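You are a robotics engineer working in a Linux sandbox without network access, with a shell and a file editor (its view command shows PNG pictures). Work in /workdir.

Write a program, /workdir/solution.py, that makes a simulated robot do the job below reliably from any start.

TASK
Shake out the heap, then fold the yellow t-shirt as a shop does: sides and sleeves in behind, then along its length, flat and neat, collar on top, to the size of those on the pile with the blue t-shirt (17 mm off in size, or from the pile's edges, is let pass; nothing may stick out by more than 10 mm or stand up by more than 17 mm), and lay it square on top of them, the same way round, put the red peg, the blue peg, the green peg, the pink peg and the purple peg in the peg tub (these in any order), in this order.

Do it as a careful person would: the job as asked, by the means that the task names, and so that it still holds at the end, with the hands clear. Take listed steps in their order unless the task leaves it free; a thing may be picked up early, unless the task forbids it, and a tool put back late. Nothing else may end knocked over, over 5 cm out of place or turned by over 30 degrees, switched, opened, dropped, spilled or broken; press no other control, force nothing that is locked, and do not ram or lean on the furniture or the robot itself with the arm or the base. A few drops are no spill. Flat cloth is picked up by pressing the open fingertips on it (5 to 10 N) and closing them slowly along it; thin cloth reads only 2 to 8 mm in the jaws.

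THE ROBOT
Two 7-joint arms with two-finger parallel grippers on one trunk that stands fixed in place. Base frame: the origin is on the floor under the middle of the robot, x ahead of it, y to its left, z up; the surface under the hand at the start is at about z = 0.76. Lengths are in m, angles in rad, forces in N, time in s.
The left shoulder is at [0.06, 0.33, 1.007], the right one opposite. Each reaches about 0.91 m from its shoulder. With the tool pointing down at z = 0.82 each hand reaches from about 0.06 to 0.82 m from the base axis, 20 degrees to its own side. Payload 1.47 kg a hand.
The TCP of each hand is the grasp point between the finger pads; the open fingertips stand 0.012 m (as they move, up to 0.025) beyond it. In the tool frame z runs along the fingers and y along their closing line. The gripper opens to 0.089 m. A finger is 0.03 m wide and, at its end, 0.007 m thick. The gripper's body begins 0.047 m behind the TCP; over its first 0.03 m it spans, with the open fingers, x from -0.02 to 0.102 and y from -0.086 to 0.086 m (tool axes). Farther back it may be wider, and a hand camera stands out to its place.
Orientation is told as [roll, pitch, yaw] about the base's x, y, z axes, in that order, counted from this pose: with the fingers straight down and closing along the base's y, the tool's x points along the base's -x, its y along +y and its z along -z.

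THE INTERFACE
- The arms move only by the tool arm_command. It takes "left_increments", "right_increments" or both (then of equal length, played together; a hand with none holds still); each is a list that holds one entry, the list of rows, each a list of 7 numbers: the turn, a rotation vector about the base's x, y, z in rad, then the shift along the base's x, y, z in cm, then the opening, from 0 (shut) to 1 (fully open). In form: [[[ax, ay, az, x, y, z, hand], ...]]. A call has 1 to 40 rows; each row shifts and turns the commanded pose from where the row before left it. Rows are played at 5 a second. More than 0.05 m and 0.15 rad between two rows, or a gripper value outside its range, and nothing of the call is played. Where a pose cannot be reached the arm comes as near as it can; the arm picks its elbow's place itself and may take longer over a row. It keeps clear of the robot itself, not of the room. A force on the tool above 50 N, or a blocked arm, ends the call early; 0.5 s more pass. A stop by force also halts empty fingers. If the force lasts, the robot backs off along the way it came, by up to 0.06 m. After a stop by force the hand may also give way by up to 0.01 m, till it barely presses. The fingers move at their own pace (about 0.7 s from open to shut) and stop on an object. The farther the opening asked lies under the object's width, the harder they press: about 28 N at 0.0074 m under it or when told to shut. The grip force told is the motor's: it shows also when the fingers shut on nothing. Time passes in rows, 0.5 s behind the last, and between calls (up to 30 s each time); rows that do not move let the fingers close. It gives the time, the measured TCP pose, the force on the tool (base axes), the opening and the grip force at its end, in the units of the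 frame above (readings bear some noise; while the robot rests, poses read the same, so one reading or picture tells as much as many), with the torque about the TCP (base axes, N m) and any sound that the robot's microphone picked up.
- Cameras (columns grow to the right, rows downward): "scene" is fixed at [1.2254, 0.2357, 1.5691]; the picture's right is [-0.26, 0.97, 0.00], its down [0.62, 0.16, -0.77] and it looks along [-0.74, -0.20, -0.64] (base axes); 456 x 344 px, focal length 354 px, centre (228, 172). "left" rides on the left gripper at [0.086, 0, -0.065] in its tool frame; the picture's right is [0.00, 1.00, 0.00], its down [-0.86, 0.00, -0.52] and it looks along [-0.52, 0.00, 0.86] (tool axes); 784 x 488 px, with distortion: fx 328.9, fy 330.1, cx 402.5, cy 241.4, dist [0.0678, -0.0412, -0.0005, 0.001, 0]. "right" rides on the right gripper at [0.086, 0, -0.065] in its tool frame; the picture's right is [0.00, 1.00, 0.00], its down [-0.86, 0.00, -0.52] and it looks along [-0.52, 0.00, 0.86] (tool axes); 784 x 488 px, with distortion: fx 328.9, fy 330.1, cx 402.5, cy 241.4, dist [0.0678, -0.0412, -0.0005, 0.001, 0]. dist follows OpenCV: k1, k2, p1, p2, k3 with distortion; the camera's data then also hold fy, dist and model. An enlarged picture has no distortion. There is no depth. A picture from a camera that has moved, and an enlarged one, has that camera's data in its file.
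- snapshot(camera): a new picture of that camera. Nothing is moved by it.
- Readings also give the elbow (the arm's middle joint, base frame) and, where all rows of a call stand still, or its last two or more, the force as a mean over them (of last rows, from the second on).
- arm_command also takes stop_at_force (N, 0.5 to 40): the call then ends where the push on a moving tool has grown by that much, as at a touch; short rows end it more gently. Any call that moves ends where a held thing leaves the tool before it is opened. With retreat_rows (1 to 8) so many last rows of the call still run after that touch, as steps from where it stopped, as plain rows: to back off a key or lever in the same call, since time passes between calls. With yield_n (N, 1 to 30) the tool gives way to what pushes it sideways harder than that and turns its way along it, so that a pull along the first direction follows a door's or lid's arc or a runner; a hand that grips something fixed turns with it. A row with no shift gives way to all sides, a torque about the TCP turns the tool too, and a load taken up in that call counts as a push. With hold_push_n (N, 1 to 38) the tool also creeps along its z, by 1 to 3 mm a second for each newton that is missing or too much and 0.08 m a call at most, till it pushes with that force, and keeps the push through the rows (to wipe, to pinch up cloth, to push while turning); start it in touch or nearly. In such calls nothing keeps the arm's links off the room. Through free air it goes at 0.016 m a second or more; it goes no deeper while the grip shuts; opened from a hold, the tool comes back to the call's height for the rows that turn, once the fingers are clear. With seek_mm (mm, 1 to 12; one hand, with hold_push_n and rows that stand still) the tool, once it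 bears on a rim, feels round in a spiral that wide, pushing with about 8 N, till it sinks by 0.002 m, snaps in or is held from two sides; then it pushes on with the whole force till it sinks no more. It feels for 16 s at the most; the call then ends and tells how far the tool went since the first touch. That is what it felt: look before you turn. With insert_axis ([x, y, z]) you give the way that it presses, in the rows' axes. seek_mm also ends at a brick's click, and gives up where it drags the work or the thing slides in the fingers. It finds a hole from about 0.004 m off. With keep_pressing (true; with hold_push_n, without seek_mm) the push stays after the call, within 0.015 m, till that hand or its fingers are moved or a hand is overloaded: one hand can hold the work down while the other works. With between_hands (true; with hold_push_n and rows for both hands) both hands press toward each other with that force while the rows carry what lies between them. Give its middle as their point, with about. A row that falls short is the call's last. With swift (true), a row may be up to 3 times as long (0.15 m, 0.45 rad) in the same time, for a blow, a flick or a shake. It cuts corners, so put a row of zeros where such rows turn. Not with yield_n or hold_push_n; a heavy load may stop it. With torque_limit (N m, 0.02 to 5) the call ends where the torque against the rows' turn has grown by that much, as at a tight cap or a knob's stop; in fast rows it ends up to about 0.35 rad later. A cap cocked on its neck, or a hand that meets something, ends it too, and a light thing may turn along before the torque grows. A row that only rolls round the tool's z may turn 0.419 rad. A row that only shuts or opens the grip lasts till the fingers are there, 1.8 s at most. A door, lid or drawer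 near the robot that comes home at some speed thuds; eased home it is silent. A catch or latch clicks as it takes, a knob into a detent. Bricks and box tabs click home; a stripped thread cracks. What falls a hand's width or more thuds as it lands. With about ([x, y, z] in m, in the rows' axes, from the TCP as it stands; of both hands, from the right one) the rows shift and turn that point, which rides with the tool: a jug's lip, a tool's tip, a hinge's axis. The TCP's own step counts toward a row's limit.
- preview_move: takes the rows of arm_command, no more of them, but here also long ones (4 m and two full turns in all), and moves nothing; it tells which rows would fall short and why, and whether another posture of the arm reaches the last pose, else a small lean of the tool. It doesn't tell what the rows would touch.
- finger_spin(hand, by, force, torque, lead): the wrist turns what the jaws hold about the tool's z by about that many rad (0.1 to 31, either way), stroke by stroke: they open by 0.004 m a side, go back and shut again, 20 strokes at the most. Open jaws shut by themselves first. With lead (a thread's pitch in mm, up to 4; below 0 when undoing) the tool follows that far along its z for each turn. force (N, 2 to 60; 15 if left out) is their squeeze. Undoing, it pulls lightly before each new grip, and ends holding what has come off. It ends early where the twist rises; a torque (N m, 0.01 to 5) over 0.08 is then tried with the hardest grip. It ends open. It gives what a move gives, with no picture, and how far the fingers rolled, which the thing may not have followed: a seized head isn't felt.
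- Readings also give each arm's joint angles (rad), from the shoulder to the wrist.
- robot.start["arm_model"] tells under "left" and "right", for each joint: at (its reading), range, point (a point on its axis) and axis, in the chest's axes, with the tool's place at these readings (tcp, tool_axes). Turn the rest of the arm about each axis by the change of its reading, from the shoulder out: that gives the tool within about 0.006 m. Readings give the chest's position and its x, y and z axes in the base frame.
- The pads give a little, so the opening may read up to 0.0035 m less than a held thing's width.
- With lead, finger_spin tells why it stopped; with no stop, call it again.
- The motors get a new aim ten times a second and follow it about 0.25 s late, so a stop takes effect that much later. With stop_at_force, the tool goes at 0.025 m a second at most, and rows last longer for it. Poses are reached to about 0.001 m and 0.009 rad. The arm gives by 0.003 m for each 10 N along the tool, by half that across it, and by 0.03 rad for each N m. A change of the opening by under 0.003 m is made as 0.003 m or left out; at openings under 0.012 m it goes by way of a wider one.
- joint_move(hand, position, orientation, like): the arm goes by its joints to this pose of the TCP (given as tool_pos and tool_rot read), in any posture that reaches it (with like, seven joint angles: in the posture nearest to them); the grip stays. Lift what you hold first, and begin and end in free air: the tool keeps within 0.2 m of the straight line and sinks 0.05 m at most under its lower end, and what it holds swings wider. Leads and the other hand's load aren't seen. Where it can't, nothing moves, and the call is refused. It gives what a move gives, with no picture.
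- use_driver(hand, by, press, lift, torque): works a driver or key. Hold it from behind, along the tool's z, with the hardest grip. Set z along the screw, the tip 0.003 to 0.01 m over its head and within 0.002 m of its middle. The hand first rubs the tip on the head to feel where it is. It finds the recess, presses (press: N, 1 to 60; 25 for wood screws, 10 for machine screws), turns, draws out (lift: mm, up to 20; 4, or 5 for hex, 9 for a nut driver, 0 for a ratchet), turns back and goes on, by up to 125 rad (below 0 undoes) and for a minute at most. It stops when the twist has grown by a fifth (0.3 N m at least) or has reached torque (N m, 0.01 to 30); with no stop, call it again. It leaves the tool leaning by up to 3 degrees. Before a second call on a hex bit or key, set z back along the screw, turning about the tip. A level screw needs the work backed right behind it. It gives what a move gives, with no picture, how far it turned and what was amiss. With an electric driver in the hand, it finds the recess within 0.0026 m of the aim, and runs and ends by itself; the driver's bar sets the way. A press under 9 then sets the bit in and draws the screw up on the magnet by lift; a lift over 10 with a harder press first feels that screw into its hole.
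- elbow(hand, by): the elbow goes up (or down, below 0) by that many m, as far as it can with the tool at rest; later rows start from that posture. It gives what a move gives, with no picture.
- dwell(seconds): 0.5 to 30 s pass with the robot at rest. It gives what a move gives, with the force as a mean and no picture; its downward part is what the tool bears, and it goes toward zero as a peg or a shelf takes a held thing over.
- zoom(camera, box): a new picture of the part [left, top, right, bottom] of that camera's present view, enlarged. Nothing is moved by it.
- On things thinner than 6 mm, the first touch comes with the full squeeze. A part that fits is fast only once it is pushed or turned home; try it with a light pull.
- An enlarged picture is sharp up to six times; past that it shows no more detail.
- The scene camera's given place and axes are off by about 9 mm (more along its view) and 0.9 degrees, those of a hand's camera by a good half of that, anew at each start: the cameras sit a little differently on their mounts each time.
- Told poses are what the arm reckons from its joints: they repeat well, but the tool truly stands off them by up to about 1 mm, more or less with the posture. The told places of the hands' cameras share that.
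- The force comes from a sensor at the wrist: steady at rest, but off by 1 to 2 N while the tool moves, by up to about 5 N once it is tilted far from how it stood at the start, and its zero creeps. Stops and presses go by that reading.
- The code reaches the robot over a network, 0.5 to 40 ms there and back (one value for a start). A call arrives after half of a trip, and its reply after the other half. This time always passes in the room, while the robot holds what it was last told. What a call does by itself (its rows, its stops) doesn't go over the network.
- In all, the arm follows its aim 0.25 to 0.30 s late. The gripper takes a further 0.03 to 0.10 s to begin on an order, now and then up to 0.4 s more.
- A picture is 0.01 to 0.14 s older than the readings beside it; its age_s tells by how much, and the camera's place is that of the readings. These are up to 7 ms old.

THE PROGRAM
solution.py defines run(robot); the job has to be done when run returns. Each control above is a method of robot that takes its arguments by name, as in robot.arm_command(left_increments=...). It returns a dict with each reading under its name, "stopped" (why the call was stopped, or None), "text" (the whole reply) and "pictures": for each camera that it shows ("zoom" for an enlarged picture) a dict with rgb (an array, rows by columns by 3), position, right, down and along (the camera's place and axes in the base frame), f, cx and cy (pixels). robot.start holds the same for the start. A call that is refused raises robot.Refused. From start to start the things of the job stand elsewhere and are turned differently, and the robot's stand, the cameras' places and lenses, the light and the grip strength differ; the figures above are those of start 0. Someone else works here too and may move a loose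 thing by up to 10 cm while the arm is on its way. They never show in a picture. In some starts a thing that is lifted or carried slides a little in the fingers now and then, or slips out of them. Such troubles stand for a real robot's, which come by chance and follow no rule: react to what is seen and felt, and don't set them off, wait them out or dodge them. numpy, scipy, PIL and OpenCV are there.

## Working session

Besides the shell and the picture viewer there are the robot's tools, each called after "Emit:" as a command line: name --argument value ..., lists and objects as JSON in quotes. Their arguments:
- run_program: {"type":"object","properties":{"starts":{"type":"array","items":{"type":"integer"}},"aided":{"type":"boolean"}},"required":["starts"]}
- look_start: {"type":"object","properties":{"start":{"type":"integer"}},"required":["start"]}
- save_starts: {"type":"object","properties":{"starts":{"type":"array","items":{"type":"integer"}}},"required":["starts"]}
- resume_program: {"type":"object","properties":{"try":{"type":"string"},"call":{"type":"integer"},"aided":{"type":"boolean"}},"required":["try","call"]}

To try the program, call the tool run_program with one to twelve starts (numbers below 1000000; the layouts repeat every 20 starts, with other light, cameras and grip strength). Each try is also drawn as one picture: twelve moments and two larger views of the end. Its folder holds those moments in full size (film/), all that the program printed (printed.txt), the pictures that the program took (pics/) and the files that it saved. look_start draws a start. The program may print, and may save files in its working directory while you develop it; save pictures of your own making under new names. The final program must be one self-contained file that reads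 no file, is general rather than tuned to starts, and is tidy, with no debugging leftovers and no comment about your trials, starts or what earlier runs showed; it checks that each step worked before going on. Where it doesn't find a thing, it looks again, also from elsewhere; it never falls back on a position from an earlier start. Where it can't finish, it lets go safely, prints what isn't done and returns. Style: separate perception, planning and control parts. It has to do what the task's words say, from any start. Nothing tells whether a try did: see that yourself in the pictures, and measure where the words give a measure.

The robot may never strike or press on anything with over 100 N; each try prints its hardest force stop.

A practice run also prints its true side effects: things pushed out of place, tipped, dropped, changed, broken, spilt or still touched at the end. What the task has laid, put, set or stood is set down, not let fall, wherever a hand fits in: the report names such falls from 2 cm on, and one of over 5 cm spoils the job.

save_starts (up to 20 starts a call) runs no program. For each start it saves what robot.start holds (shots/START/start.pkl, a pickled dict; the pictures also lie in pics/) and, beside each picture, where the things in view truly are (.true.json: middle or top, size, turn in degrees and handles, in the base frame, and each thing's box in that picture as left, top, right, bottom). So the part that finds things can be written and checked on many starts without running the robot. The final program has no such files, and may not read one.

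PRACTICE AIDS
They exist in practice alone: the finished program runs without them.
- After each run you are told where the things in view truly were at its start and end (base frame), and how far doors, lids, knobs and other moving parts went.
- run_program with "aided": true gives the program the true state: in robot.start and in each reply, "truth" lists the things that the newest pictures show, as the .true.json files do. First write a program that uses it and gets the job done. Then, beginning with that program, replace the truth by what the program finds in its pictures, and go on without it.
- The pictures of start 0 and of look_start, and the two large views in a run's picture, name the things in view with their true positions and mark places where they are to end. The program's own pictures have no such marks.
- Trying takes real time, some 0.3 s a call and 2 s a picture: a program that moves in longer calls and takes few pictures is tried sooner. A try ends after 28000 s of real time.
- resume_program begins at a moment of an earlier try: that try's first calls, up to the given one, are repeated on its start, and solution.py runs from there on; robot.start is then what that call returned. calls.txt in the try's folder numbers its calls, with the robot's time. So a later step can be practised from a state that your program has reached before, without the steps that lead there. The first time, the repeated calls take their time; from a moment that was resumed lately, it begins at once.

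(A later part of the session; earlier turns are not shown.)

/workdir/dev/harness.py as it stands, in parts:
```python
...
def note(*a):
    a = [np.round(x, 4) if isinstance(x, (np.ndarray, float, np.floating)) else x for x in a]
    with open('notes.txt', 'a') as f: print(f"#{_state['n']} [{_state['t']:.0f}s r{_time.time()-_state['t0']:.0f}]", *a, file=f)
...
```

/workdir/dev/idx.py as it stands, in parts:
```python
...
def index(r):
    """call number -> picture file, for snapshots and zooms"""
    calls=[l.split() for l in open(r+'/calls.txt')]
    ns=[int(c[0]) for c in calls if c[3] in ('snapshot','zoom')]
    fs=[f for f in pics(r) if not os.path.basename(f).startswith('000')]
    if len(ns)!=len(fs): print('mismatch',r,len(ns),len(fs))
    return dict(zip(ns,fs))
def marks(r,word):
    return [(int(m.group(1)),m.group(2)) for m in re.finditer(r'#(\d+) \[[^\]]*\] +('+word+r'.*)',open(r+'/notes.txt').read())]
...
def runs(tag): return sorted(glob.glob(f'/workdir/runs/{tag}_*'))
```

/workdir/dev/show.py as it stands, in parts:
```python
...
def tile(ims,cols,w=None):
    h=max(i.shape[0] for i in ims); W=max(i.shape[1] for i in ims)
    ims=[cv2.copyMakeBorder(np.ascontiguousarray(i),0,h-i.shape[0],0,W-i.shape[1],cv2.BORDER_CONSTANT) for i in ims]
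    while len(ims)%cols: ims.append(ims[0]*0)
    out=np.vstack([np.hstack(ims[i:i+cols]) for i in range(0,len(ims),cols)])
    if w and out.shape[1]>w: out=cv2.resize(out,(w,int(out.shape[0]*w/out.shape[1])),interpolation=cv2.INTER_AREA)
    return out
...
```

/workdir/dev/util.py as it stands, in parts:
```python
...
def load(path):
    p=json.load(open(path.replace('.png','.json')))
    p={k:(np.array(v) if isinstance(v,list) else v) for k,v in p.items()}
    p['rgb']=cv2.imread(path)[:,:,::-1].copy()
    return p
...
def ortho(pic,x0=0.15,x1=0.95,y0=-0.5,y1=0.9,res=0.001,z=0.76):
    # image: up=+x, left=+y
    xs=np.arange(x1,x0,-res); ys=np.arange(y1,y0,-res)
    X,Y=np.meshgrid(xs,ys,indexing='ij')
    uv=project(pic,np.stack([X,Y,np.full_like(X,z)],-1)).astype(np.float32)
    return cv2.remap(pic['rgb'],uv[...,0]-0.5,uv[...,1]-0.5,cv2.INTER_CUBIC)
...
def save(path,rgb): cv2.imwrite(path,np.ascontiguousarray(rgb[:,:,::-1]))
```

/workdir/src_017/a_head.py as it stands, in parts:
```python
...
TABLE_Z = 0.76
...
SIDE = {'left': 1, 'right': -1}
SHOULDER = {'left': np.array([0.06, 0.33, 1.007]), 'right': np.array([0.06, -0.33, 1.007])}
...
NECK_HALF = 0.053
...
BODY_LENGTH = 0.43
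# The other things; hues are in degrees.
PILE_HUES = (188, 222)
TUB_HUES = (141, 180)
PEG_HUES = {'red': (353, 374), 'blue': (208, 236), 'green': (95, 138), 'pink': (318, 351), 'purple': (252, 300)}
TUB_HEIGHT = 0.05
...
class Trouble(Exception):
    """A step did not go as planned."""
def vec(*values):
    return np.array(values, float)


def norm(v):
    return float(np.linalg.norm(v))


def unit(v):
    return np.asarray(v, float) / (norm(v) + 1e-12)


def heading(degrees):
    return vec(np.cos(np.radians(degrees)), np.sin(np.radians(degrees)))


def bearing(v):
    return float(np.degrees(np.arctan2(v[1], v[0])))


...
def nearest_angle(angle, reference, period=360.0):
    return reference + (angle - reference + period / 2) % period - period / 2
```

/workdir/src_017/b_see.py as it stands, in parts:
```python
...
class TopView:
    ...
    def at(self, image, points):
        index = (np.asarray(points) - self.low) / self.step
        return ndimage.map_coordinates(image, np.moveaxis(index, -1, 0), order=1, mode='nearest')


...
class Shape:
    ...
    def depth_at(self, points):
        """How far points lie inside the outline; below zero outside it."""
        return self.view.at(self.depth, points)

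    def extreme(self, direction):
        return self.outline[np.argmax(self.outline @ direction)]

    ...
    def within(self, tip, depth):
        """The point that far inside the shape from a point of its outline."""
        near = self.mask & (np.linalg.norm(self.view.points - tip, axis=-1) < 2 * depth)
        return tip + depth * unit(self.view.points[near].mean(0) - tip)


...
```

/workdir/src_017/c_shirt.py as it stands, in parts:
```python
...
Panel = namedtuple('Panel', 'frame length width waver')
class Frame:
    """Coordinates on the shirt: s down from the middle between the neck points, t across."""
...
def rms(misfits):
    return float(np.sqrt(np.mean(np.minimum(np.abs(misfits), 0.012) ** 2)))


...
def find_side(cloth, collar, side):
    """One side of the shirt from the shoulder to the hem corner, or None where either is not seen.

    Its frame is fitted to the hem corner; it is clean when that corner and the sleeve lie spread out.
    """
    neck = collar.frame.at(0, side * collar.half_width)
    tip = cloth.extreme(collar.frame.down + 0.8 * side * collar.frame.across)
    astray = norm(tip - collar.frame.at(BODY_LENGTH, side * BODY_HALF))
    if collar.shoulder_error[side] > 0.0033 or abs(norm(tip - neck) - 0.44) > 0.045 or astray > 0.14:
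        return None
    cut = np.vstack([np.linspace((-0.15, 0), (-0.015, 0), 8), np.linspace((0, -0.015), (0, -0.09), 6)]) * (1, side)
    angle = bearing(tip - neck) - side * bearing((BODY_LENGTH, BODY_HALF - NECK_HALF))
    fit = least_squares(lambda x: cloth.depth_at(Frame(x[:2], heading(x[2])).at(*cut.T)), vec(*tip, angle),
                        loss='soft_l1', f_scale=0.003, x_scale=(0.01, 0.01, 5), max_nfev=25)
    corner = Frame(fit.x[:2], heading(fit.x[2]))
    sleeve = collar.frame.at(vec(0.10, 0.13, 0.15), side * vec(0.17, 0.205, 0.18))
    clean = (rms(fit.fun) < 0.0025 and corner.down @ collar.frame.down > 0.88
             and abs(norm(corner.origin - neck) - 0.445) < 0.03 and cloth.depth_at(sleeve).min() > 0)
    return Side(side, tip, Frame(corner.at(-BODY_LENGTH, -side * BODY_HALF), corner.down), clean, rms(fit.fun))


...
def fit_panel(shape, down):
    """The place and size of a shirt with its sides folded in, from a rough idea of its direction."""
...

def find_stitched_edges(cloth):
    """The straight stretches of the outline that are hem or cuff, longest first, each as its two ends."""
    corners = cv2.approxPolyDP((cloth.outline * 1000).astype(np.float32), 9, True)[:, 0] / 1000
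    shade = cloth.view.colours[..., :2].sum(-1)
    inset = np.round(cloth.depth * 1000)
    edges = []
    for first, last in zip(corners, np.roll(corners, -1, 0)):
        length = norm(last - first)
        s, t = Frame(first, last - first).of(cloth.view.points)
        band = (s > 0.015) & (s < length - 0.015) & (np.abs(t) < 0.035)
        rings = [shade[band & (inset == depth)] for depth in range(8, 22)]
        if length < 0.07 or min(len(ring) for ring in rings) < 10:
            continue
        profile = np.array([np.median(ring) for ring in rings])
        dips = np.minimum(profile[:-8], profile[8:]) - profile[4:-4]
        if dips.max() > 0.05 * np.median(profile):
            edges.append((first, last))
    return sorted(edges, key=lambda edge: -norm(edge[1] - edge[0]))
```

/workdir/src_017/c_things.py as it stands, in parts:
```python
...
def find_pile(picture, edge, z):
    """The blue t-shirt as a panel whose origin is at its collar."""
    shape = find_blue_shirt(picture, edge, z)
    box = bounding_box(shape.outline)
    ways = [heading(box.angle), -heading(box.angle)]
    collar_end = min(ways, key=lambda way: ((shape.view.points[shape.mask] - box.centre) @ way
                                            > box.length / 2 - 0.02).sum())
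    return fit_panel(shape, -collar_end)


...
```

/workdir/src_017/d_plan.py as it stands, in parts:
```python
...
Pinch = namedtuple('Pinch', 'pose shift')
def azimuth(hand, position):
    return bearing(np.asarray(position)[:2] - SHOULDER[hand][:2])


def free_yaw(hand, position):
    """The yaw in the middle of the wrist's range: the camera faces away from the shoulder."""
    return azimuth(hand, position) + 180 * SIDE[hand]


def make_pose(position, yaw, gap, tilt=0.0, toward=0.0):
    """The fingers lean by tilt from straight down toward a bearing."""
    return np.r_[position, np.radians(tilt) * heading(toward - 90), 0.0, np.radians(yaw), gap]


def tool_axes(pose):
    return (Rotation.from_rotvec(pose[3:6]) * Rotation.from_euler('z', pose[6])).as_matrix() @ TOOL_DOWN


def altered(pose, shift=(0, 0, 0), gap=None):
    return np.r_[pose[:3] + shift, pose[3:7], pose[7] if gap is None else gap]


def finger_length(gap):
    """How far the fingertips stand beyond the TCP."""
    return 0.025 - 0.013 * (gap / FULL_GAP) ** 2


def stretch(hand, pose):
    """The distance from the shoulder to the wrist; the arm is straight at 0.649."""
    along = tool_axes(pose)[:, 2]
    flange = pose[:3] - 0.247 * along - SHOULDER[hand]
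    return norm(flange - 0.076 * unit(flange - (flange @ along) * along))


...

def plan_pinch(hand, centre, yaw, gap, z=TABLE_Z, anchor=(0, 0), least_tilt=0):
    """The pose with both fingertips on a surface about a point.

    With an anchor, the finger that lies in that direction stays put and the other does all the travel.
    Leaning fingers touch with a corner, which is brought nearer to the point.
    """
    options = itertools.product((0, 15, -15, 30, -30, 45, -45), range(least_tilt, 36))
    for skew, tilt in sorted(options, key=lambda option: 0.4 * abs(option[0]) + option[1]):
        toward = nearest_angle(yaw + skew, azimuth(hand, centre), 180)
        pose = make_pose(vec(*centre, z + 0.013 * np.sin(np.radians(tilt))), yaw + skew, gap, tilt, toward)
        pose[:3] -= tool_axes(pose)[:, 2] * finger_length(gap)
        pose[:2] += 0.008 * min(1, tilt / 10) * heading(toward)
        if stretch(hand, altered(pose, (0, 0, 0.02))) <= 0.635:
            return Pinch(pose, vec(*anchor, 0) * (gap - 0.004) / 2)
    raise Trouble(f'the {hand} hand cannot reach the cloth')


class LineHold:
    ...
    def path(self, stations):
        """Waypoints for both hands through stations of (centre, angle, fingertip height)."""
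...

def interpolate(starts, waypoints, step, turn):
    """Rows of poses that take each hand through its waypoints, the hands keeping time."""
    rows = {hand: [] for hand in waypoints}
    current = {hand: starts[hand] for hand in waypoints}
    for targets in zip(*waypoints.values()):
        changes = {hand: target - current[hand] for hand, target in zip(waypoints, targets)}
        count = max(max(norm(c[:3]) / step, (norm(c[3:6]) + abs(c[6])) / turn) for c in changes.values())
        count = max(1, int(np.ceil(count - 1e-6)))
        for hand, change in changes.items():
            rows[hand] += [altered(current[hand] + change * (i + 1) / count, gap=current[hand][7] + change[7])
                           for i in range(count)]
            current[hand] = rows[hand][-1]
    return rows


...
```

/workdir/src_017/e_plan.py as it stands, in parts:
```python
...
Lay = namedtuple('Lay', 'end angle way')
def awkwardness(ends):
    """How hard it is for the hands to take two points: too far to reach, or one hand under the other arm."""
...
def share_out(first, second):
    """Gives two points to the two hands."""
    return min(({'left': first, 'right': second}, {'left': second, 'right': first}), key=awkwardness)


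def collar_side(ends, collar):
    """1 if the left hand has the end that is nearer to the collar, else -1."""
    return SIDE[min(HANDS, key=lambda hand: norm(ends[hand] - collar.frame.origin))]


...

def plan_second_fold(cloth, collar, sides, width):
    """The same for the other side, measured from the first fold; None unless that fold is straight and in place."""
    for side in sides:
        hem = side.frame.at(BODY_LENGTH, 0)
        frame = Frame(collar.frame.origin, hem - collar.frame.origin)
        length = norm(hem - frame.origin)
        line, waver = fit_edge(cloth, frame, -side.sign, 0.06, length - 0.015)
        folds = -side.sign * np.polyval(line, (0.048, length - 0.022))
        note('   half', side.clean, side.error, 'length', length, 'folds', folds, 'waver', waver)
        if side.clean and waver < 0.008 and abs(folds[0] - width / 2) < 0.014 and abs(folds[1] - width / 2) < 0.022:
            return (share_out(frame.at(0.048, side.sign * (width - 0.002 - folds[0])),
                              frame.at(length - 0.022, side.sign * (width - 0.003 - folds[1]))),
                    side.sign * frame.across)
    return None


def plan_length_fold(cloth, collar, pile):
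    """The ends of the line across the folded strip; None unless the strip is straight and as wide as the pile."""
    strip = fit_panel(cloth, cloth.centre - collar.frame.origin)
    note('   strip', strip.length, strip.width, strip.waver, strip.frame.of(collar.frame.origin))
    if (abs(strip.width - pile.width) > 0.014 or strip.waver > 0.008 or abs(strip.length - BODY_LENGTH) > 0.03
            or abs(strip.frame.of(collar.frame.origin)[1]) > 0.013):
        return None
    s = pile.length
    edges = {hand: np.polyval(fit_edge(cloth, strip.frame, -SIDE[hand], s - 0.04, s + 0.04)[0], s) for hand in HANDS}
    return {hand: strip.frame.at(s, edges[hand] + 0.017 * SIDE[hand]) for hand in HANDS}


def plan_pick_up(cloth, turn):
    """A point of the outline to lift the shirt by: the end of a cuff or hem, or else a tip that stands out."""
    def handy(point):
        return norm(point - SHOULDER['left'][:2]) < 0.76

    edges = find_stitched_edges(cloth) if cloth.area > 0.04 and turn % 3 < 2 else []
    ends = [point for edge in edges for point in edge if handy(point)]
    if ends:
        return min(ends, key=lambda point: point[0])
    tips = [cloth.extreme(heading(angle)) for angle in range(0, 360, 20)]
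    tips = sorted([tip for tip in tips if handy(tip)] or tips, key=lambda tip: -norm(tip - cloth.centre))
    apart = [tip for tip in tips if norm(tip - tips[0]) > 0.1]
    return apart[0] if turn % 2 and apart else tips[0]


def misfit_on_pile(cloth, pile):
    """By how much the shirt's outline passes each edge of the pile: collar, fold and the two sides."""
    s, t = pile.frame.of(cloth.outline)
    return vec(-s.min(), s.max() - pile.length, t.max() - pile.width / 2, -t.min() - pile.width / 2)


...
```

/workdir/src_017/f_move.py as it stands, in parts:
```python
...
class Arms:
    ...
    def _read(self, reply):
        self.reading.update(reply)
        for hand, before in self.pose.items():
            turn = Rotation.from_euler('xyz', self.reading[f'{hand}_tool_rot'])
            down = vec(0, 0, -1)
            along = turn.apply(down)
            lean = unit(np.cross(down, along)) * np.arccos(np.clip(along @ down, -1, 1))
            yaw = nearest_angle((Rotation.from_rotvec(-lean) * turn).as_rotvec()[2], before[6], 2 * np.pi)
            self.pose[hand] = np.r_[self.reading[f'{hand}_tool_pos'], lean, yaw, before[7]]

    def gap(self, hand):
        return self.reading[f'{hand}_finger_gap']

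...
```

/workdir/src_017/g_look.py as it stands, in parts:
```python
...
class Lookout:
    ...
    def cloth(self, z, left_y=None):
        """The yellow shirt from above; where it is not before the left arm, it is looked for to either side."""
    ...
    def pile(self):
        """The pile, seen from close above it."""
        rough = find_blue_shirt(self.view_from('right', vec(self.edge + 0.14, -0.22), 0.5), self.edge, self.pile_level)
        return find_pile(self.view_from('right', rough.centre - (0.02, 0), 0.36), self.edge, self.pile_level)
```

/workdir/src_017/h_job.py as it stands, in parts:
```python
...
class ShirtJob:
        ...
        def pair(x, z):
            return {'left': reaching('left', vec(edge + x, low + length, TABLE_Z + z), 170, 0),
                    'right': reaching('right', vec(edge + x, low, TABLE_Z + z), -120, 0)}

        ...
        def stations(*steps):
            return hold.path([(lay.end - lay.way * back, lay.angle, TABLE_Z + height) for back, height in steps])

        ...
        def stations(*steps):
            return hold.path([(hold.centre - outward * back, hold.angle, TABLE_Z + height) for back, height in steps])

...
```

```bash
cd /workdir; for r in runs/017_*; do echo $r $(grep -c STATE $r/notes.txt) $(grep -h 'TAKE stack\|MISFIT\|strip' $r/notes.txt | cut -c1-150 | tr '\n' '|'); done; ls runs/017_start120 runs/017_start120/film | head -40; cat runs/017_start120/*.txt | grep -v '   \. ' | tail -5
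```

```text
runs/017_start120 17 #174 [425s r2919] strip 0.4407 0.1773 0.0018 (np.float64(-0.0007024366764250978), np.float64(-0.0016530815019294932))|#180 [437s r2980] TAKE stack [0.4664 0.1923] [0.5976 0.1666] span 0.1336 gaps 0.0067 0.0043|#187 [455s r3127] MISFIT [0.0021 0.0012 0.0127 0.0226]|
runs/017_start121 22 #275 [691s r4112] strip 0.4468 0.1812 0.0042 (np.float64(0.004229938338360285), np.float64(-0.016329255911640035))|
runs/017_start122 20
runs/017_start123 20 #78 [175s r1061] strip 0.4481 0.1835 0.0059 (np.float64(0.0013595916337559447), np.float64(-0.010021387598472455))|#86 [195s r1185] TAKE stack [0.4587 0.2116] [0.6112 0.1754] span 0.1567 gaps 0.0073 0.0056|#96 [216s r1398] MISFIT [0.0052 0.0003 0.0165 0.0277]|
runs/017_start124 15 #69 [154s r1009] strip 0.4398 0.1828 0.0042 (np.float64(0.0022048266898868855), np.float64(0.002200409261694676))|#77 [166s r1042] strip 0.4346 0.193 0.0053 (np.float64(0.0016033978216352064), np.float64(0.0032239995864627048))|#85 [186s r1161] TAKE stack [0.4237 0.2116] [0.5657 0.1832] span 0.1448 gaps 0.0071 0.0071|#92 [204s r1315] MISFIT [-0.0014 0.0017 0.019 0.0172]|
runs/017_start125 11 #164 [409s r2839] strip 0.4328 0.1816 0.0053 (np.float64(-0.00011167552015380636), np.float64(0.00444062203552231))|#170 [423s r2906] TAKE stack [0.4693 0.1902] [0.5935 0.168 ] span 0.1262 gaps 0.0076 0.0064|#177 [442s r3078] MISFIT [-0.0049 0.0034 0.0112 0.0123]|
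runs/017_start126 21
runs/017_start127 9 #135 [314s r2203] strip 0.4373 0.1832 0.0035 (np.float64(0.0008407919861959009), np.float64(-0.005584556423000964))|#143 [326s r2238] strip 0.4308 0.1846 0.004 (np.float64(0.0019506784297828005), np.float64(-0.0062306775489424015))|#152 [356s r2478] TAKE stack [0.4617 0.203 ] [0.6079 0.1691] span 0.1501 gaps 0.0074 0.0039|#161 [376s r2636] MISFIT [-0.0026 0.0051 0.0067 0.0265]|
runs/017_start128 12 #176 [440s r2922] strip 0.4405 0.1834 0.0022 (np.float64(0.001159505242529033), np.float64(-0.0007794328289337626))|#182 [456s r3025] TAKE stack [0.4251 0.2145] [0.5548 0.1889] span 0.1321 gaps 0.0063 0.006|#189 [474s r3164] MISFIT [0.0015 0.0008 0.0169 0.0247]|
runs/017_start129 19 #77 [175s r1122] strip 0.4386 0.1754 0.0036 (np.float64(0.0011712732547096423), np.float64(-0.0015648649935504108))|#83 [191s r1225] TAKE stack [0.4719 0.197 ] [0.5945 0.1725] span 0.125 gaps 0.0068 0.0072|#90 [210s r1422] MISFIT [-0.0012 0.0022 0.023 0.0193]|
runs/017_start133 18 #247 [639s r4083] strip 0.4421 0.1855 0.0044 (np.float64(0.0007926598222978176), np.float64(0.010299457076206614))|#253 [655s r4159] TAKE stack [0.4282 0.2154] [0.5565 0.1946] span 0.13 gaps 0.0051 0.0068|#262 [676s r4300] MISFIT [0.0072 0.0046 0.0108 0.02 ]|
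runs/017_start134 18 #147 [363s r2559] strip 0.4352 0.1807 0.0056 (np.float64(-0.00011661374591476035), np.float64(0.0017659811464827745))|#153 [380s r2675] TAKE stack [0.3723 0.1933] [0.4924 0.1723] span 0.122 gaps 0.0072 0.0068|#160 [398s r2815] MISFIT [ 0.0002 0.0018 -0.0007 0.0375]|
runs/017_start120:
calls.txt
film
film.png
notes.txt
pics
printed.txt
solution.py
truth.jsonl

runs/017_start120/film:
00_0s.png
01_25s.png
02_54s.png
03_82s.png
04_110s.png
05_142s.png
06_183s.png
07_237s.png
08_296s.png
09_355s.png
10_437s.png
11_540s.png
#237 [535s r3228]    ! left hand out of reach, approached as far as the arm can: row 1 (row 1: the arm would meet the other arm; short by 0.005 m and 0.0 rad)
#238 [536s r3229]    ! left hand out of reach, approached as far as the arm can: row 1
#239 [537s r3230]    ! right hand out of reach, approached as far as the arm can: row 1
Not done: folding the t-shirt on to the pile
Not done: putting the pegs in the tub
```

```bash
cd /workdir; python3 - <<'E'
import json
t=json.load(open('shots/0/pics/000_scene.true.json')) if __import__('os').path.exists('shots/0/pics/000_scene.true.json') else None
print(json.dumps(t,indent=0)[:3500] if t else __import__('os').listdir('shots/0'))
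E
```

```text
{
"time_s": 0.0,
"things": [
{
"name": "yellow t-shirt",
"centre": [
0.507,
0.421,
0.792
],
"corners": [
[
0.408,
0.466,
0.762
],
[
0.578,
0.322,
0.763
],
[
0.608,
0.371,
0.764
],
[
0.459,
0.538,
0.768
]
],
"top_z": 0.871,
"own_corners": [
[
0.586,
0.425,
0.761
],
[
0.514,
0.417,
0.761
],
[
0.457,
0.519,
0.761
],
[
0.562,
0.344,
0.761
]
],
"lies_open": 0.2,
"neck": [
0.422,
0.444,
0.765
],
"box": [
320,
206,
399,
271
]
},
{
"name": "red peg",
"centre": [
0.628,
-0.219,
0.774
],
"size": [
0.074,
0.017,
0.012
],
"yaw": 93.0,
"tilt": 0,
"foot_top_z": [
0.768,
0.78
],
"box": [
121,
225,
146,
234
]
},
{
"name": "peg tub",
"top": [
0.677,
-0.352,
0.764
],
"size": [
0.114,
0.114
],
"yaw": -91.0
},
{
"name": "blue peg",
"centre": [
0.653,
-0.111,
0.774
],
"size": [
0.074,
0.017,
0.012
],
"yaw": 86.0,
"tilt": 0,
"foot_top_z": [
0.768,
0.78
],
"box": [
151,
237,
177,
249
]
},
{
"name": "green peg",
"centre": [
0.678,
-0.219,
0.774
],
"size": [
0.074,
0.017,
0.012
],
"yaw": 92.0,
"tilt": 0,
"foot_top_z": [
0.768,
0.78
],
"box": [
112,
237,
139,
248
]
},
{
"name": "pink peg",
"centre": [
0.703,
-0.111,
0.774
],
"size": [
0.074,
0.017,
0.012
],
"yaw": 88.0,
"tilt": 0,
"foot_top_z": [
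0.768,
0.78
],
"box": [
144,
251,
170,
263
]
},
{
"name": "purple peg",
"centre": [
0.728,
-0.219,
0.774
],
"size": [
0.074,
0.017,
0.012
],
"yaw": 94.0,
"tilt": 0,
"foot_top_z": [
0.768,
0.78
],
"box": [
103,
251,
131,
262
]
},
{
"name": "folded blue t-shirt",
"centre": [
0.455,
-0.226,
0.791
],
"size": [
0.189,
0.229,
0.021
],
"yaw": -89.0,
"tilt": 0,
"foot_top_z": [
0.781,
0.802
],
"box": [
117,
164,
188,
214
]
},
{
"name": "folded white t-shirt",
"centre": [
0.465,
-0.222,
0.77
],
"size": [
0.189,
0.229,
0.021
],
"yaw": -91.0,
"tilt": 0,
"foot_top_z": [
0.758,
0.782
],
"box": [
119,
176,
190,
220
]
},
{
"name": "little wooden board",
"centre": [
0.678,
-0.165,
0.764
],
"size": [
0.14,
0.21,
0.008
],
"yaw": 0.0,
"tilt": 0,
"foot_top_z": [
0.76,
0.768
],
"box": [
98,
224,
187,
278
]
},
{
"name": "lid",
"centre": [
0.65,
-0.505,
0.997
],
"size": [
0.054,
0.054,
0.028
],
"yaw": 90.0,
"tilt": 0,
"foot_top_z": [
0.983,
1.011
],
"box": [
4,
151,
30,
171
]
},
{
"name": "peg tub",
"centre": [
0.677,
-0.352,
0.785
],
"size": [
0.13,
0.13,
0.05
],
"yaw": -91.0,
"tilt": 0,
"foot_top_z": [
0.76,
0.81
],
"box": [
50,
207,
112,
256
]
},
{
"name": "orange flask",
"centre": [
0.65,
-0.505,
0.884
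],
"size": [
0.07,
0.07,
0.248
],
"yaw": 90.0,
"tilt": 0,
"foot_top_z": [
0.76,
1.008
],
"box": [
8,
162,
59,
229
]
}
]
}
```

```bash
cd /workdir; rm -f /tmp/a.png; python3 - <<'E'
from dev.states import *
ims=[]
for r in runs('017'):
    m=marks(r,'MISFIT')
    if not m: continue
    n=m[0][0]; f=at(r,n)
    ts=marks(r,'TAKE stack')[0][0]
    ix=index(r)
    z=[ix[k] for k in sorted(ix) if ts<k<n and 'zoom' in ix[k]]
    p=load(f); c=np.array(p['position'])[:2]
    B=(c[0]-0.14,c[0]+0.18,c[1]-0.16,c[1]+0.16,0.0008)
    ims.append(lab(ortho(p,*B,z=0.82),r[-3:]))
    ims.append(cv2.resize(load(z[0])['rgb'],(400,400)))
save('/tmp/a.png',tile(ims,6,1950))
E
```

```text
(no output)
```

View /tmp/a.png

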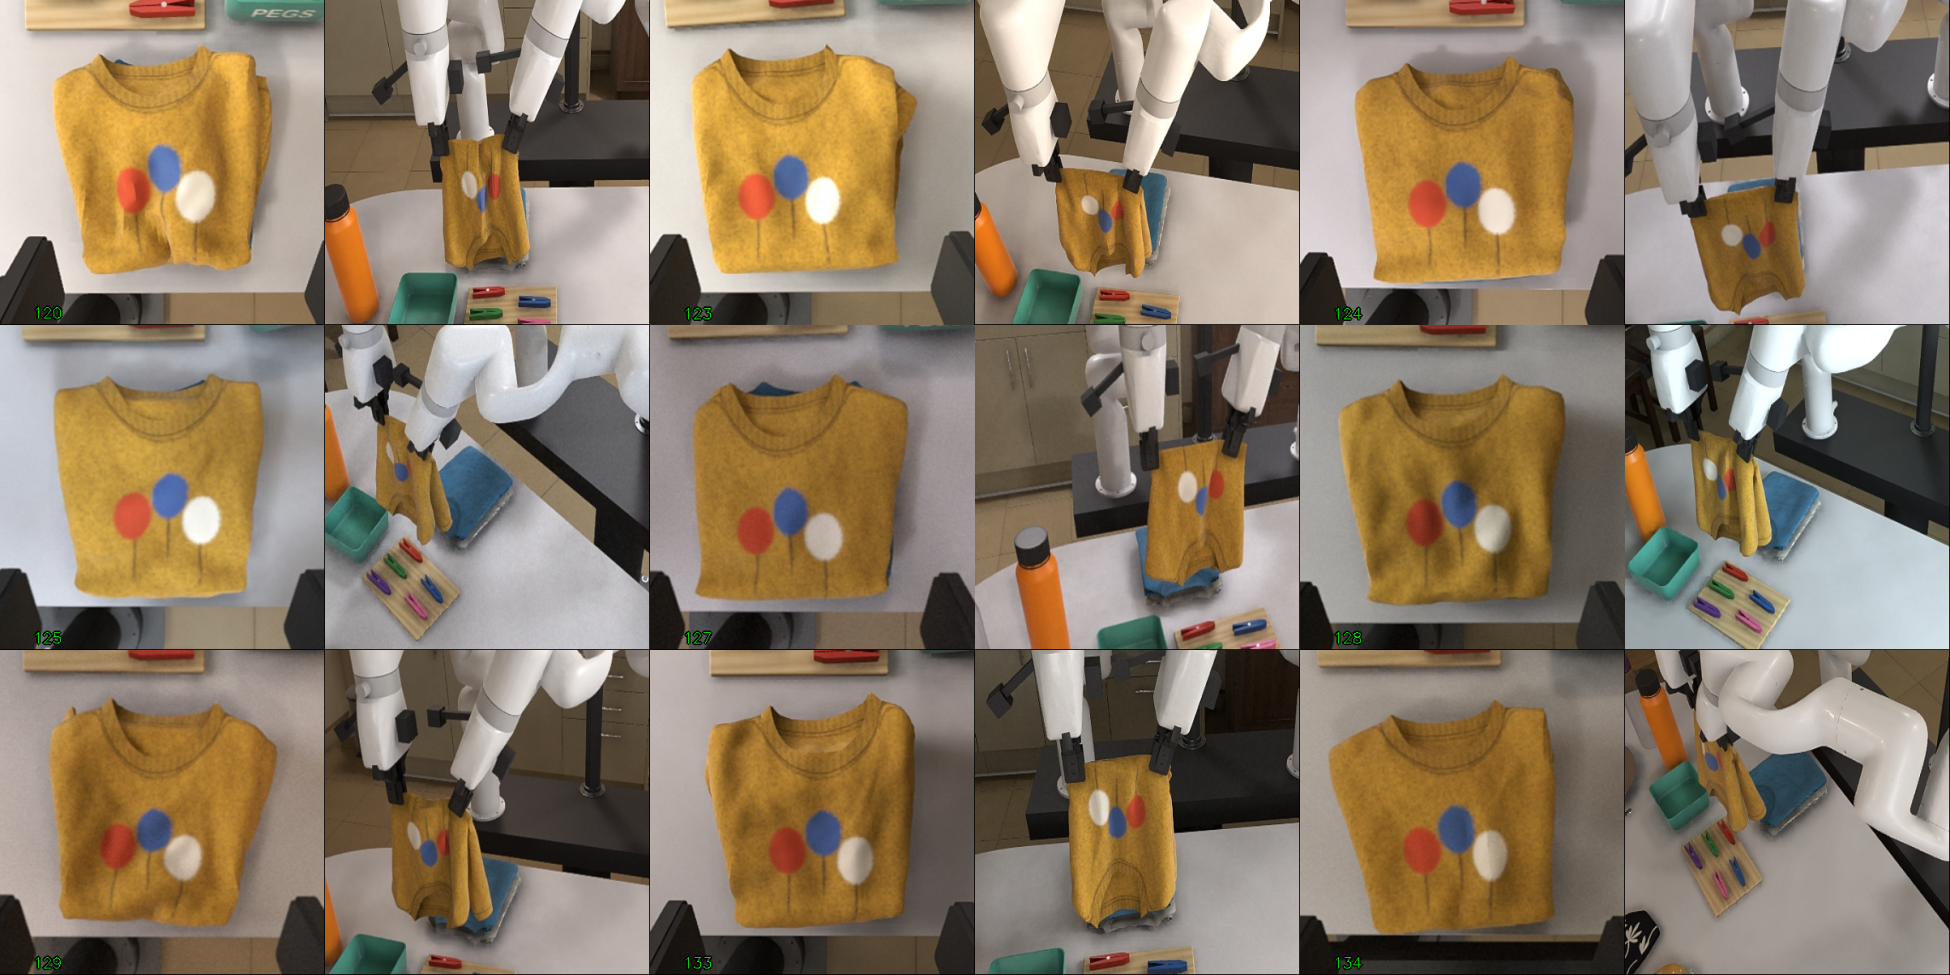

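```bash
cd /workdir; rm -f /tmp/a.png; python3 dev/states.py 017 10 120 121 122 123 124 125 126 127
```

```text
(no output)
```

View /tmp/a.png

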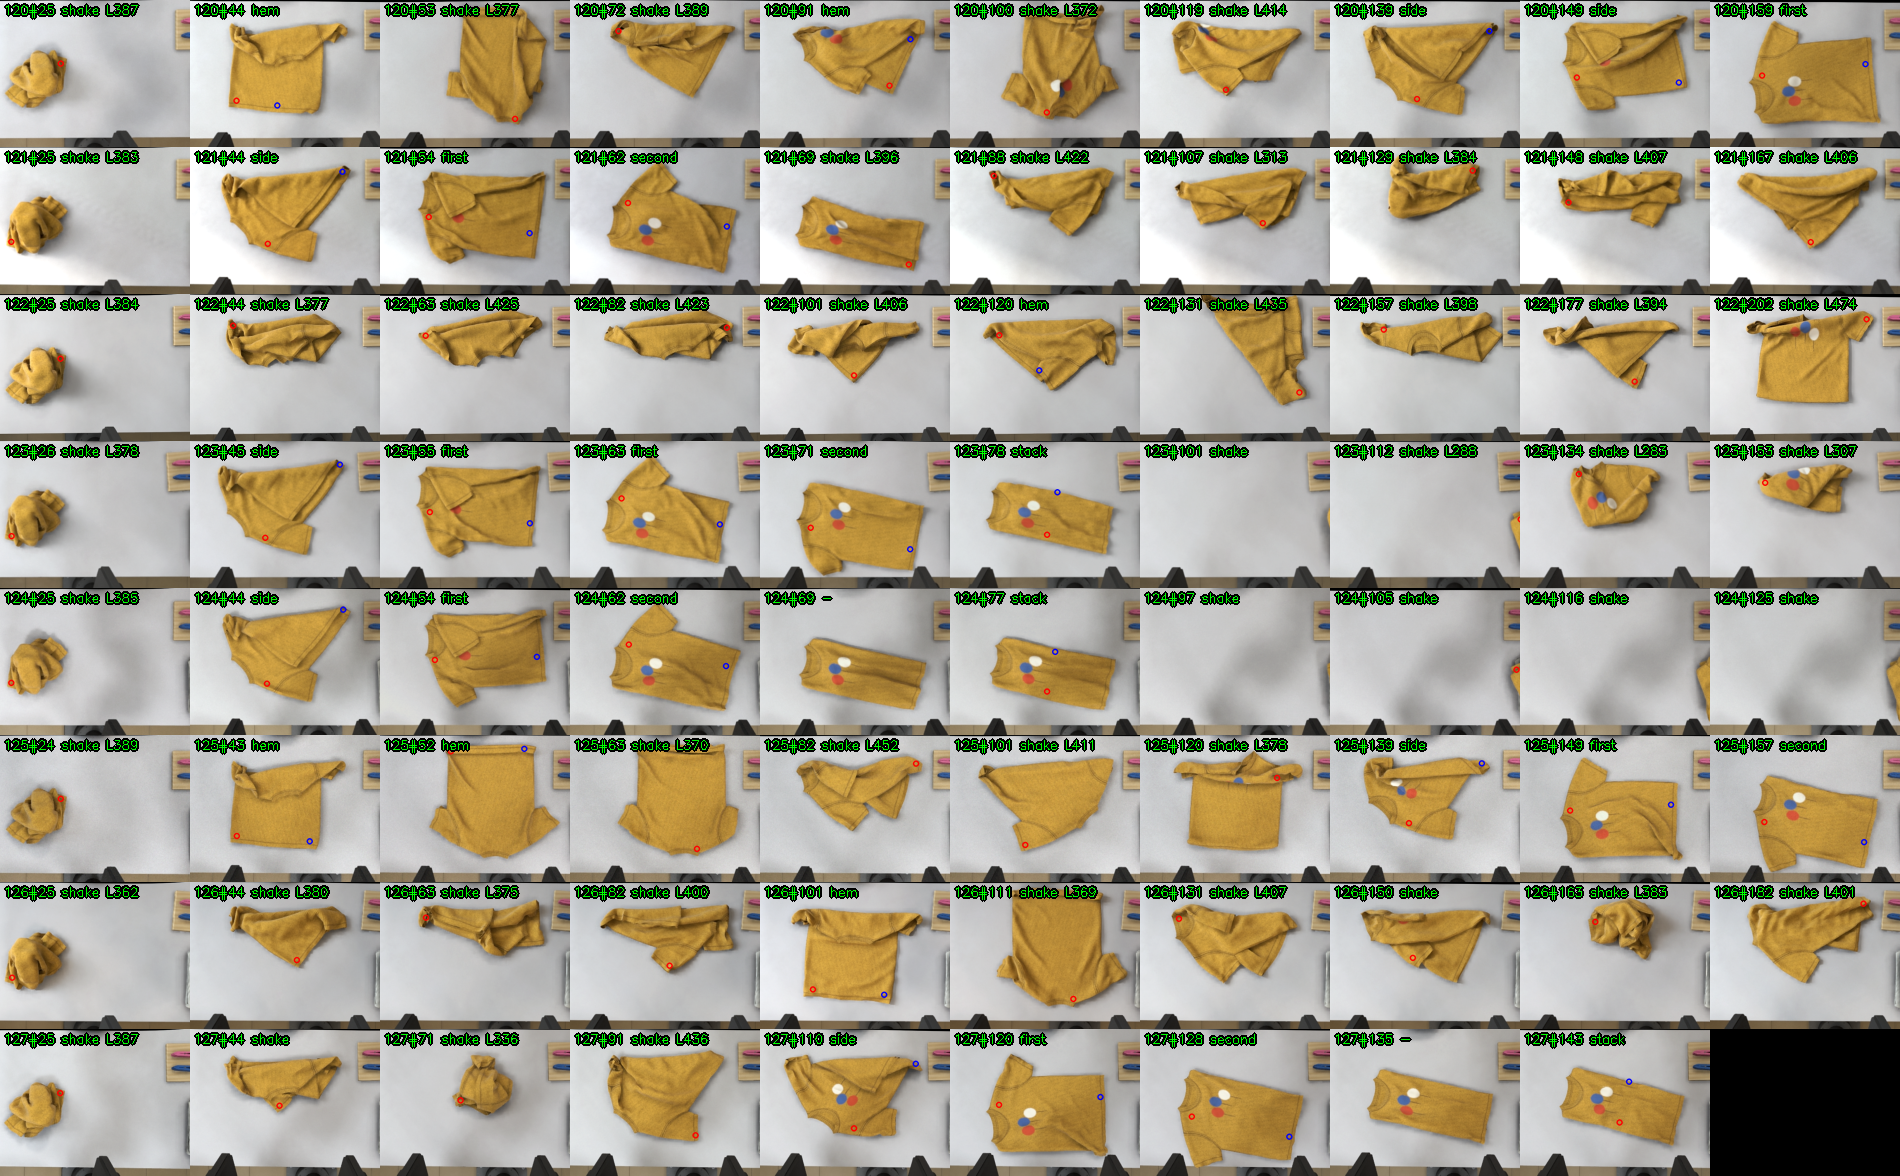

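```bash
cd /workdir; python3 - <<'E'
import re
def sub(path, old, new, count=1):
    s=open(path).read(); assert old in s, (path, old); open(path,'w').write(s.replace(old,new,count))
def cut(path, start, end, new):
    s=open(path).read(); i=s.index(start); j=s.index(end,i) if end else len(s); open(path,'w').write(s[:i]+new+s[j:])

# ---- perception
cut('src/c_shirt.py','def find_stitched_edges',None,'''def find_hem(cloth):
    """The shirt's frame from its hem, where that lies straight with both corners free; else None."""
    corners = cv2.approxPolyDP((cloth.outline * 1000).astype(np.float32), 6, True)[:, 0] / 1000
    cut = np.vstack([np.linspace((0, -0.9), (0, 0.9), 11), np.linspace((-0.02, 1), (-0.13, 1), 6),
                     np.linspace((-0.02, -1), (-0.13, -1), 6)])

    def misfit(x):
        return cloth.depth_at(Frame(x[:2], heading(x[2])).at(cut[:, 0], cut[:, 1] * x[3]))

    guesses = [vec(*(first + last) / 2, bearing(last - first) - 90, norm(last - first) / 2)
               for first, last in itertools.permutations(corners, 2) if 0.24 < norm(last - first) < 0.35]
    fits = [least_squares(misfit, x, loss='soft_l1', f_scale=0.003, x_scale=(0.01, 0.01, 5, 0.01), max_nfev=20)
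            for x in sorted(guesses, key=lambda x: rms(misfit(x)))[:4]]
    fits = [fit for fit in fits if rms(fit.fun) < 0.0055 and 0.13 < fit.x[3] < 0.175]
    if not fits:
        return None
    x = min(fits, key=lambda fit: rms(fit.fun)).x
    note('   hem', rms(misfit(x)), x[3])
    return Frame(x[:2] - BODY_LENGTH * heading(x[2]), heading(x[2]))
''')
sub('src/c_shirt.py','abs(norm(tip - neck) - 0.44) > 0.045','abs(norm(tip - neck) - 0.44) > 0.07')
sub('src/c_things.py','''    return fit_panel(shape, -collar_end)
''','''    seen = fit_panel(shape, -collar_end)
    return Panel(Frame(seen.frame.at(-PILE_RIM, 0), seen.frame.down), seen.length + 2 * PILE_RIM,
                 seen.width + 2 * PILE_RIM, seen.waver)
''')
sub('src/c_things.py','as a panel whose origin is at its collar.','as a panel whose origin is at its collar, with the shaded rim round it.')
sub('src/a_head.py','PILE_HUES = (188, 222)\n','PILE_HUES = (188, 222)\nPILE_RIM = 0.004\n')

# ---- poses
sub('src/d_plan.py','''def tool_axes(pose):''','''def turned_pose(position, turn, near_yaw, gap):
    """The pose for a rotation from straight down, with its yaw unwrapped toward a given one."""
    down = vec(0, 0, -1)
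    along = turn.apply(down)
    lean = unit(np.cross(down, along)) * np.arccos(np.clip(along @ down, -1, 1))
    yaw = nearest_angle((Rotation.from_rotvec(-lean) * turn).as_rotvec()[2], near_yaw, 2 * np.pi)
    return np.r_[position, lean, yaw, gap]


def tool_axes(pose):''')
cut('src/d_plan.py','def plan_pinch','def interpolate','''def touching(centre, z, yaw, gap, tilt, toward):
    """The pose with both fingertips on a surface about a point; leaning fingers touch with a corner."""
    pose = make_pose(vec(*centre, z + 0.013 * np.sin(np.radians(tilt))), yaw, gap, tilt, toward)
    return altered(pose, -tool_axes(pose)[:, 2] * finger_length(gap))


def plan_pinch(hand, centre, yaw, gap, z=TABLE_Z, anchor=(0, 0)):
    """A pinch about a point, as upright and as near to a yaw as the reach allows.

    With an anchor, the finger that lies in that direction stays put and the other does all the travel.
    """
    options = itertools.product((0, 15, -15, 30, -30, 45, -45), range(36))
    for skew, tilt in sorted(options, key=lambda option: 0.4 * abs(option[0]) + option[1]):
        toward = nearest_angle(yaw + skew, azimuth(hand, centre), 180)
        pose = touching(centre + 0.008 * min(1, tilt / 10) * heading(toward), z, yaw + skew, gap, tilt, toward)
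        if stretch(hand, altered(pose, (0, 0, 0.02))) <= 0.635:
            return Pinch(pose, vec(*anchor, 0) * (gap - 0.004) / 2)
    raise Trouble(f'the {hand} hand cannot reach the cloth')


class LineHold:
    """Both hands hold the ends of a line on the cloth, the fingers closing across it.

    The line's angle is the bearing from the right hand to the left one.
    """

    def __init__(self, ends, final_centre, final_angle):
        self.set_ends(ends)
        places = [(self.centre, self.angle), (final_centre, final_angle)]

        def cost(twists):
            strain = max(abs(angle + twist - free_yaw(hand, self.tip(hand, centre, angle)))
                         for hand, twist in zip(HANDS, twists) for centre, angle in places)
            cameras_meet = self.span < 0.25 and twists[0] % 360 == 0 and twists[1] % 360 != 0
            return strain + 500 * cameras_meet

        self.twist = dict(zip(HANDS, min(itertools.product(range(-540, 541, 180), repeat=2), key=cost)))

    def set_ends(self, ends):
        self.ends = ends
        self.centre = (ends['left'] + ends['right']) / 2
        self.span = norm(ends['left'] - ends['right'])
        self.angle = nearest_angle(bearing(ends['left'] - ends['right']), 90)

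    def tip(self, hand, centre, angle):
        return centre + SIDE[hand] * self.span / 2 * heading(angle)

    def pinches(self, gap, anchor):
        return {hand: plan_pinch(hand, self.ends[hand], self.angle + self.twist[hand], gap, anchor=anchor)
                for hand in HANDS}

    def poses(self, centre, angle, z):
        """The hands with their fingertips on the line, each leaning as little as its reach allows."""
        poses = {}
        for hand in HANDS:
            tip = vec(*self.tip(hand, centre, angle), z)
            for tilt in range(76):
                pose = make_pose(tip, angle + self.twist[hand], 0, tilt, azimuth(hand, tip))
                poses[hand] = altered(pose, -tool_axes(pose)[:, 2] * finger_length(0))
                if stretch(hand, poses[hand]) <= 0.625:
                    break
        return poses

    def path(self, stations):
        """Waypoints for both hands through stations of (centre, angle, fingertip height)."""
        fine = [vec(*stations[0][0], *stations[0][1:])]
        for centre, angle, z in stations[1:]:
            first, last = fine[-1], vec(*centre, angle, z)
            count = int(max(abs(last[2] - first[2]) / 15, norm((last - first)[[0, 1, 3]]) / 0.12)) + 1
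            fine += [first + (last - first) * (i + 1) / count for i in range(count)]
        pairs = [self.poses(station[:2], station[2], station[3]) for station in fine]
        return {hand: [pair[hand] for pair in pairs] for hand in HANDS}


class CloseHold(LineHold):
    """A hold on a short line: the cameras face outward and the hands lean apart.

    They keep that lean and only swing about the line, so that the cloth between them stays straight.
    """

    def __init__(self, ends):
        self.set_ends(ends)
        self.twist = {'left': 180, 'right': -360}
        self.splay = np.degrees(np.arcsin(max(0.0, 0.14 - self.span) / 0.18))
        self.least_pitch = 0

    def inward(self, hand, angle):
        return angle + 90 + 90 * SIDE[hand]

    def pinches(self, gap, anchor):
        poses = {hand: touching(self.ends[hand], TABLE_Z, self.angle + self.twist[hand], gap, self.splay,
                                self.inward(hand, self.angle)) for hand in HANDS}
        note('   close', self.splay, [round(stretch(hand, altered(pose, (0, 0, 0.02))), 3) for hand, pose in poses.items()])
        if max(stretch(hand, altered(pose, (0, 0, 0.02))) for hand, pose in poses.items()) > 0.645:
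            raise Trouble('the hands cannot reach the cloth side by side')
        return {hand: Pinch(pose, np.zeros(3)) for hand, pose in poses.items()}

    def poses(self, centre, angle, z):
        for pitch in range(self.least_pitch, 76):
            poses = {}
            for hand in HANDS:
                yaw = np.radians(angle + self.twist[hand])
                turn = (Rotation.from_rotvec(np.radians(-pitch) * vec(*heading(angle), 0))
                        * Rotation.from_rotvec(np.radians(self.splay) * vec(*heading(self.inward(hand, angle) - 90), 0))
                        * Rotation.from_euler('z', yaw))
                pose = turned_pose(vec(*self.tip(hand, centre, angle), z), turn, yaw, 0)
                poses[hand] = altered(pose, -tool_axes(pose)[:, 2] * finger_length(0))
            if max(stretch(hand, pose) for hand, pose in poses.items()) <= 0.63:
                break
        return poses


''')
cut('src/f_move.py',"            down = vec(0, 0, -1)\n            along","    def gap(self","            self.pose[hand] = turned_pose(self.reading[f'{hand}_tool_pos'], turn, before[6], before[7])\n\n")

# ---- plans
cut('src/e_plan.py','def collar_side','def plan_second_fold','''def handiest(holds):
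    """Of some pairs of ends, the one that the hands take most easily, if they can take any."""
    return min((ends for ends in holds if awkwardness(ends) < 0.16), key=awkwardness, default=None)


def plan_lay(edge, limit, forward, width, angle):
    """Where to end trailing the shirt sideways, collar to the left, as near as the free part of the table lets it lie.

    The shirt trails behind the hands by its width, which go away from the robot if forward is 1.
    """
    way = forward * heading(angle - 90)
    body = [(0.228, 0.0), (0.228, width - 0.18), (0.1, width), (-0.205, width - 0.08), (-0.205, 0.0)]
    offsets = np.array([along * heading(angle) - behind * way for along, behind in body])
    x = max(0.01 - offsets[:, 0].min(), 0.07)
    return Lay(vec(edge + x, limit - offsets[:, 1].min()), angle, way)


def hem_corner(cloth, frame, sign):
    return cloth.within(cloth.extreme(frame.down + 0.8 * sign * frame.across), 0.028)


def plan_hem_hold(cloth, frame):
    return handiest([share_out(*(hem_corner(cloth, frame, sign) for sign in (1, -1)))])


def plan_side_hold(cloth, frame, signs):
    """A shoulder for the left hand, and the hem corner below it for the right."""
    holds = []
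    for sign in signs:
        spots = np.array([frame.at(s, sign * t) for t in (0.1, 0.085, 0.07) for s in np.arange(0.03, 0.1, 0.002)])
        inside = spots[cloth.depth_at(spots) > 0.018]
        if len(inside):
            holds.append({'left': inside[0], 'right': hem_corner(cloth, frame, sign)})
    return handiest(holds)


def plan_corner_hold(cloth):
    """The corner that has trailed farthest behind the shirt, with one of the ends that it was held by."""
    near, right, left = (cloth.within(cloth.extreme(way), 0.028) for way in ((-1, 0), (0.3, -1), (0.3, 1)))
    for ends in ({'left': near, 'right': right}, {'left': left, 'right': near}):
        if norm(ends['left'] - ends['right']) > 0.2 and handiest([ends]):
            return ends
    return None


def plan_first_fold(collar, sides, width):
    """The ends of the line along which a side that lies spread out is folded in, and the way to that side."""
    options = [({'left': collar.frame.at(0.048, side.sign * (collar.half_width - NECK_HALF + width / 2 - 0.002)),
                 'right': side.frame.at(BODY_LENGTH - 0.022, side.sign * (width / 2 - 0.004))},
                side.sign * side.frame.across) for side in sides if side.clean]
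    return min((option for option in options if handiest(option[:1])), key=lambda option: awkwardness(option[0]),
               default=None)


''')
cut('src/e_plan.py',"        if side.clean and waver < 0.008","    return None\n\n\ndef plan_length","""        if side.clean and waver < 0.008 and abs(folds[0] - width / 2) < 0.01 and abs(folds[1] - width / 2) < 0.014:
            return ({'left': frame.at(0.048, side.sign * (width - 0.002 - folds[0])),
                     'right': frame.at(length - 0.022, side.sign * (width - 0.003 - folds[1]))},
                    side.sign * frame.across)
""")
sub('src/e_plan.py','abs(strip.width - pile.width) > 0.014','abs(strip.width + 0.004 - pile.width) > 0.014')
sub('src/e_plan.py','edges[hand] + 0.017 * SIDE[hand]',"edges[hand] + VAR['inset'] * SIDE[hand]")
cut('src/e_plan.py','def plan_pick_up','def misfit_on_pile','''def plan_pick_up(cloth, shaken, turn):
    """A point to lift the shirt by: a tip that stands out, but none that it has just been shaken by."""
    tips = [cloth.extreme(heading(angle)) for angle in (range(140, 221, 20) if shaken else range(0, 360, 20))]
    tips = [tip for tip in tips if norm(tip - SHOULDER['left'][:2]) < 0.76] or tips
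    tips.sort(key=lambda tip: tip[0] if shaken else -norm(tip - cloth.centre))
    apart = [tip for tip in tips if norm(tip - tips[0]) > 0.1]
    return cloth.within(apart[0] if turn % 2 and apart else tips[0], 0.022)


''')
E
cat src/e_plan.py | sed -n 1,30p
```

```text
# ---------------------------------------------------------------- planning: the t-shirt

Lay = namedtuple('Lay', 'end angle way')


def awkwardness(ends):
    """How hard it is for the hands to take two points: too far to reach, or one hand under the other arm."""
    cost = 0.0
    for hand, other in (HANDS, HANDS[::-1]):
        arm = ends[other] - SHOULDER[other][:2]
        offset = ends[hand] - SHOULDER[other][:2]
        clearance = norm(offset - arm * np.clip(offset @ arm / (arm @ arm), 0, 1))
        reach = norm(ends[hand] - SHOULDER[hand][:2])
        cost += max(0.0, 0.22 - clearance) + max(0.0, reach - 0.72) * 0.6 + max(0.0, reach - 0.8) * 3
    return cost + max(0.0, ends['right'][1] - ends['left'][1]) * 0.5


def share_out(first, second):
    """Gives two points to the two hands."""
    return min(({'left': first, 'right': second}, {'left': second, 'right': first}), key=awkwardness)


def handiest(holds):
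    """Of some pairs of ends, the one that the hands take most easily, if they can take any."""
    return min((ends for ends in holds if awkwardness(ends) < 0.16), key=awkwardness, default=None)


def plan_lay(edge, limit, forward, width, angle):
```

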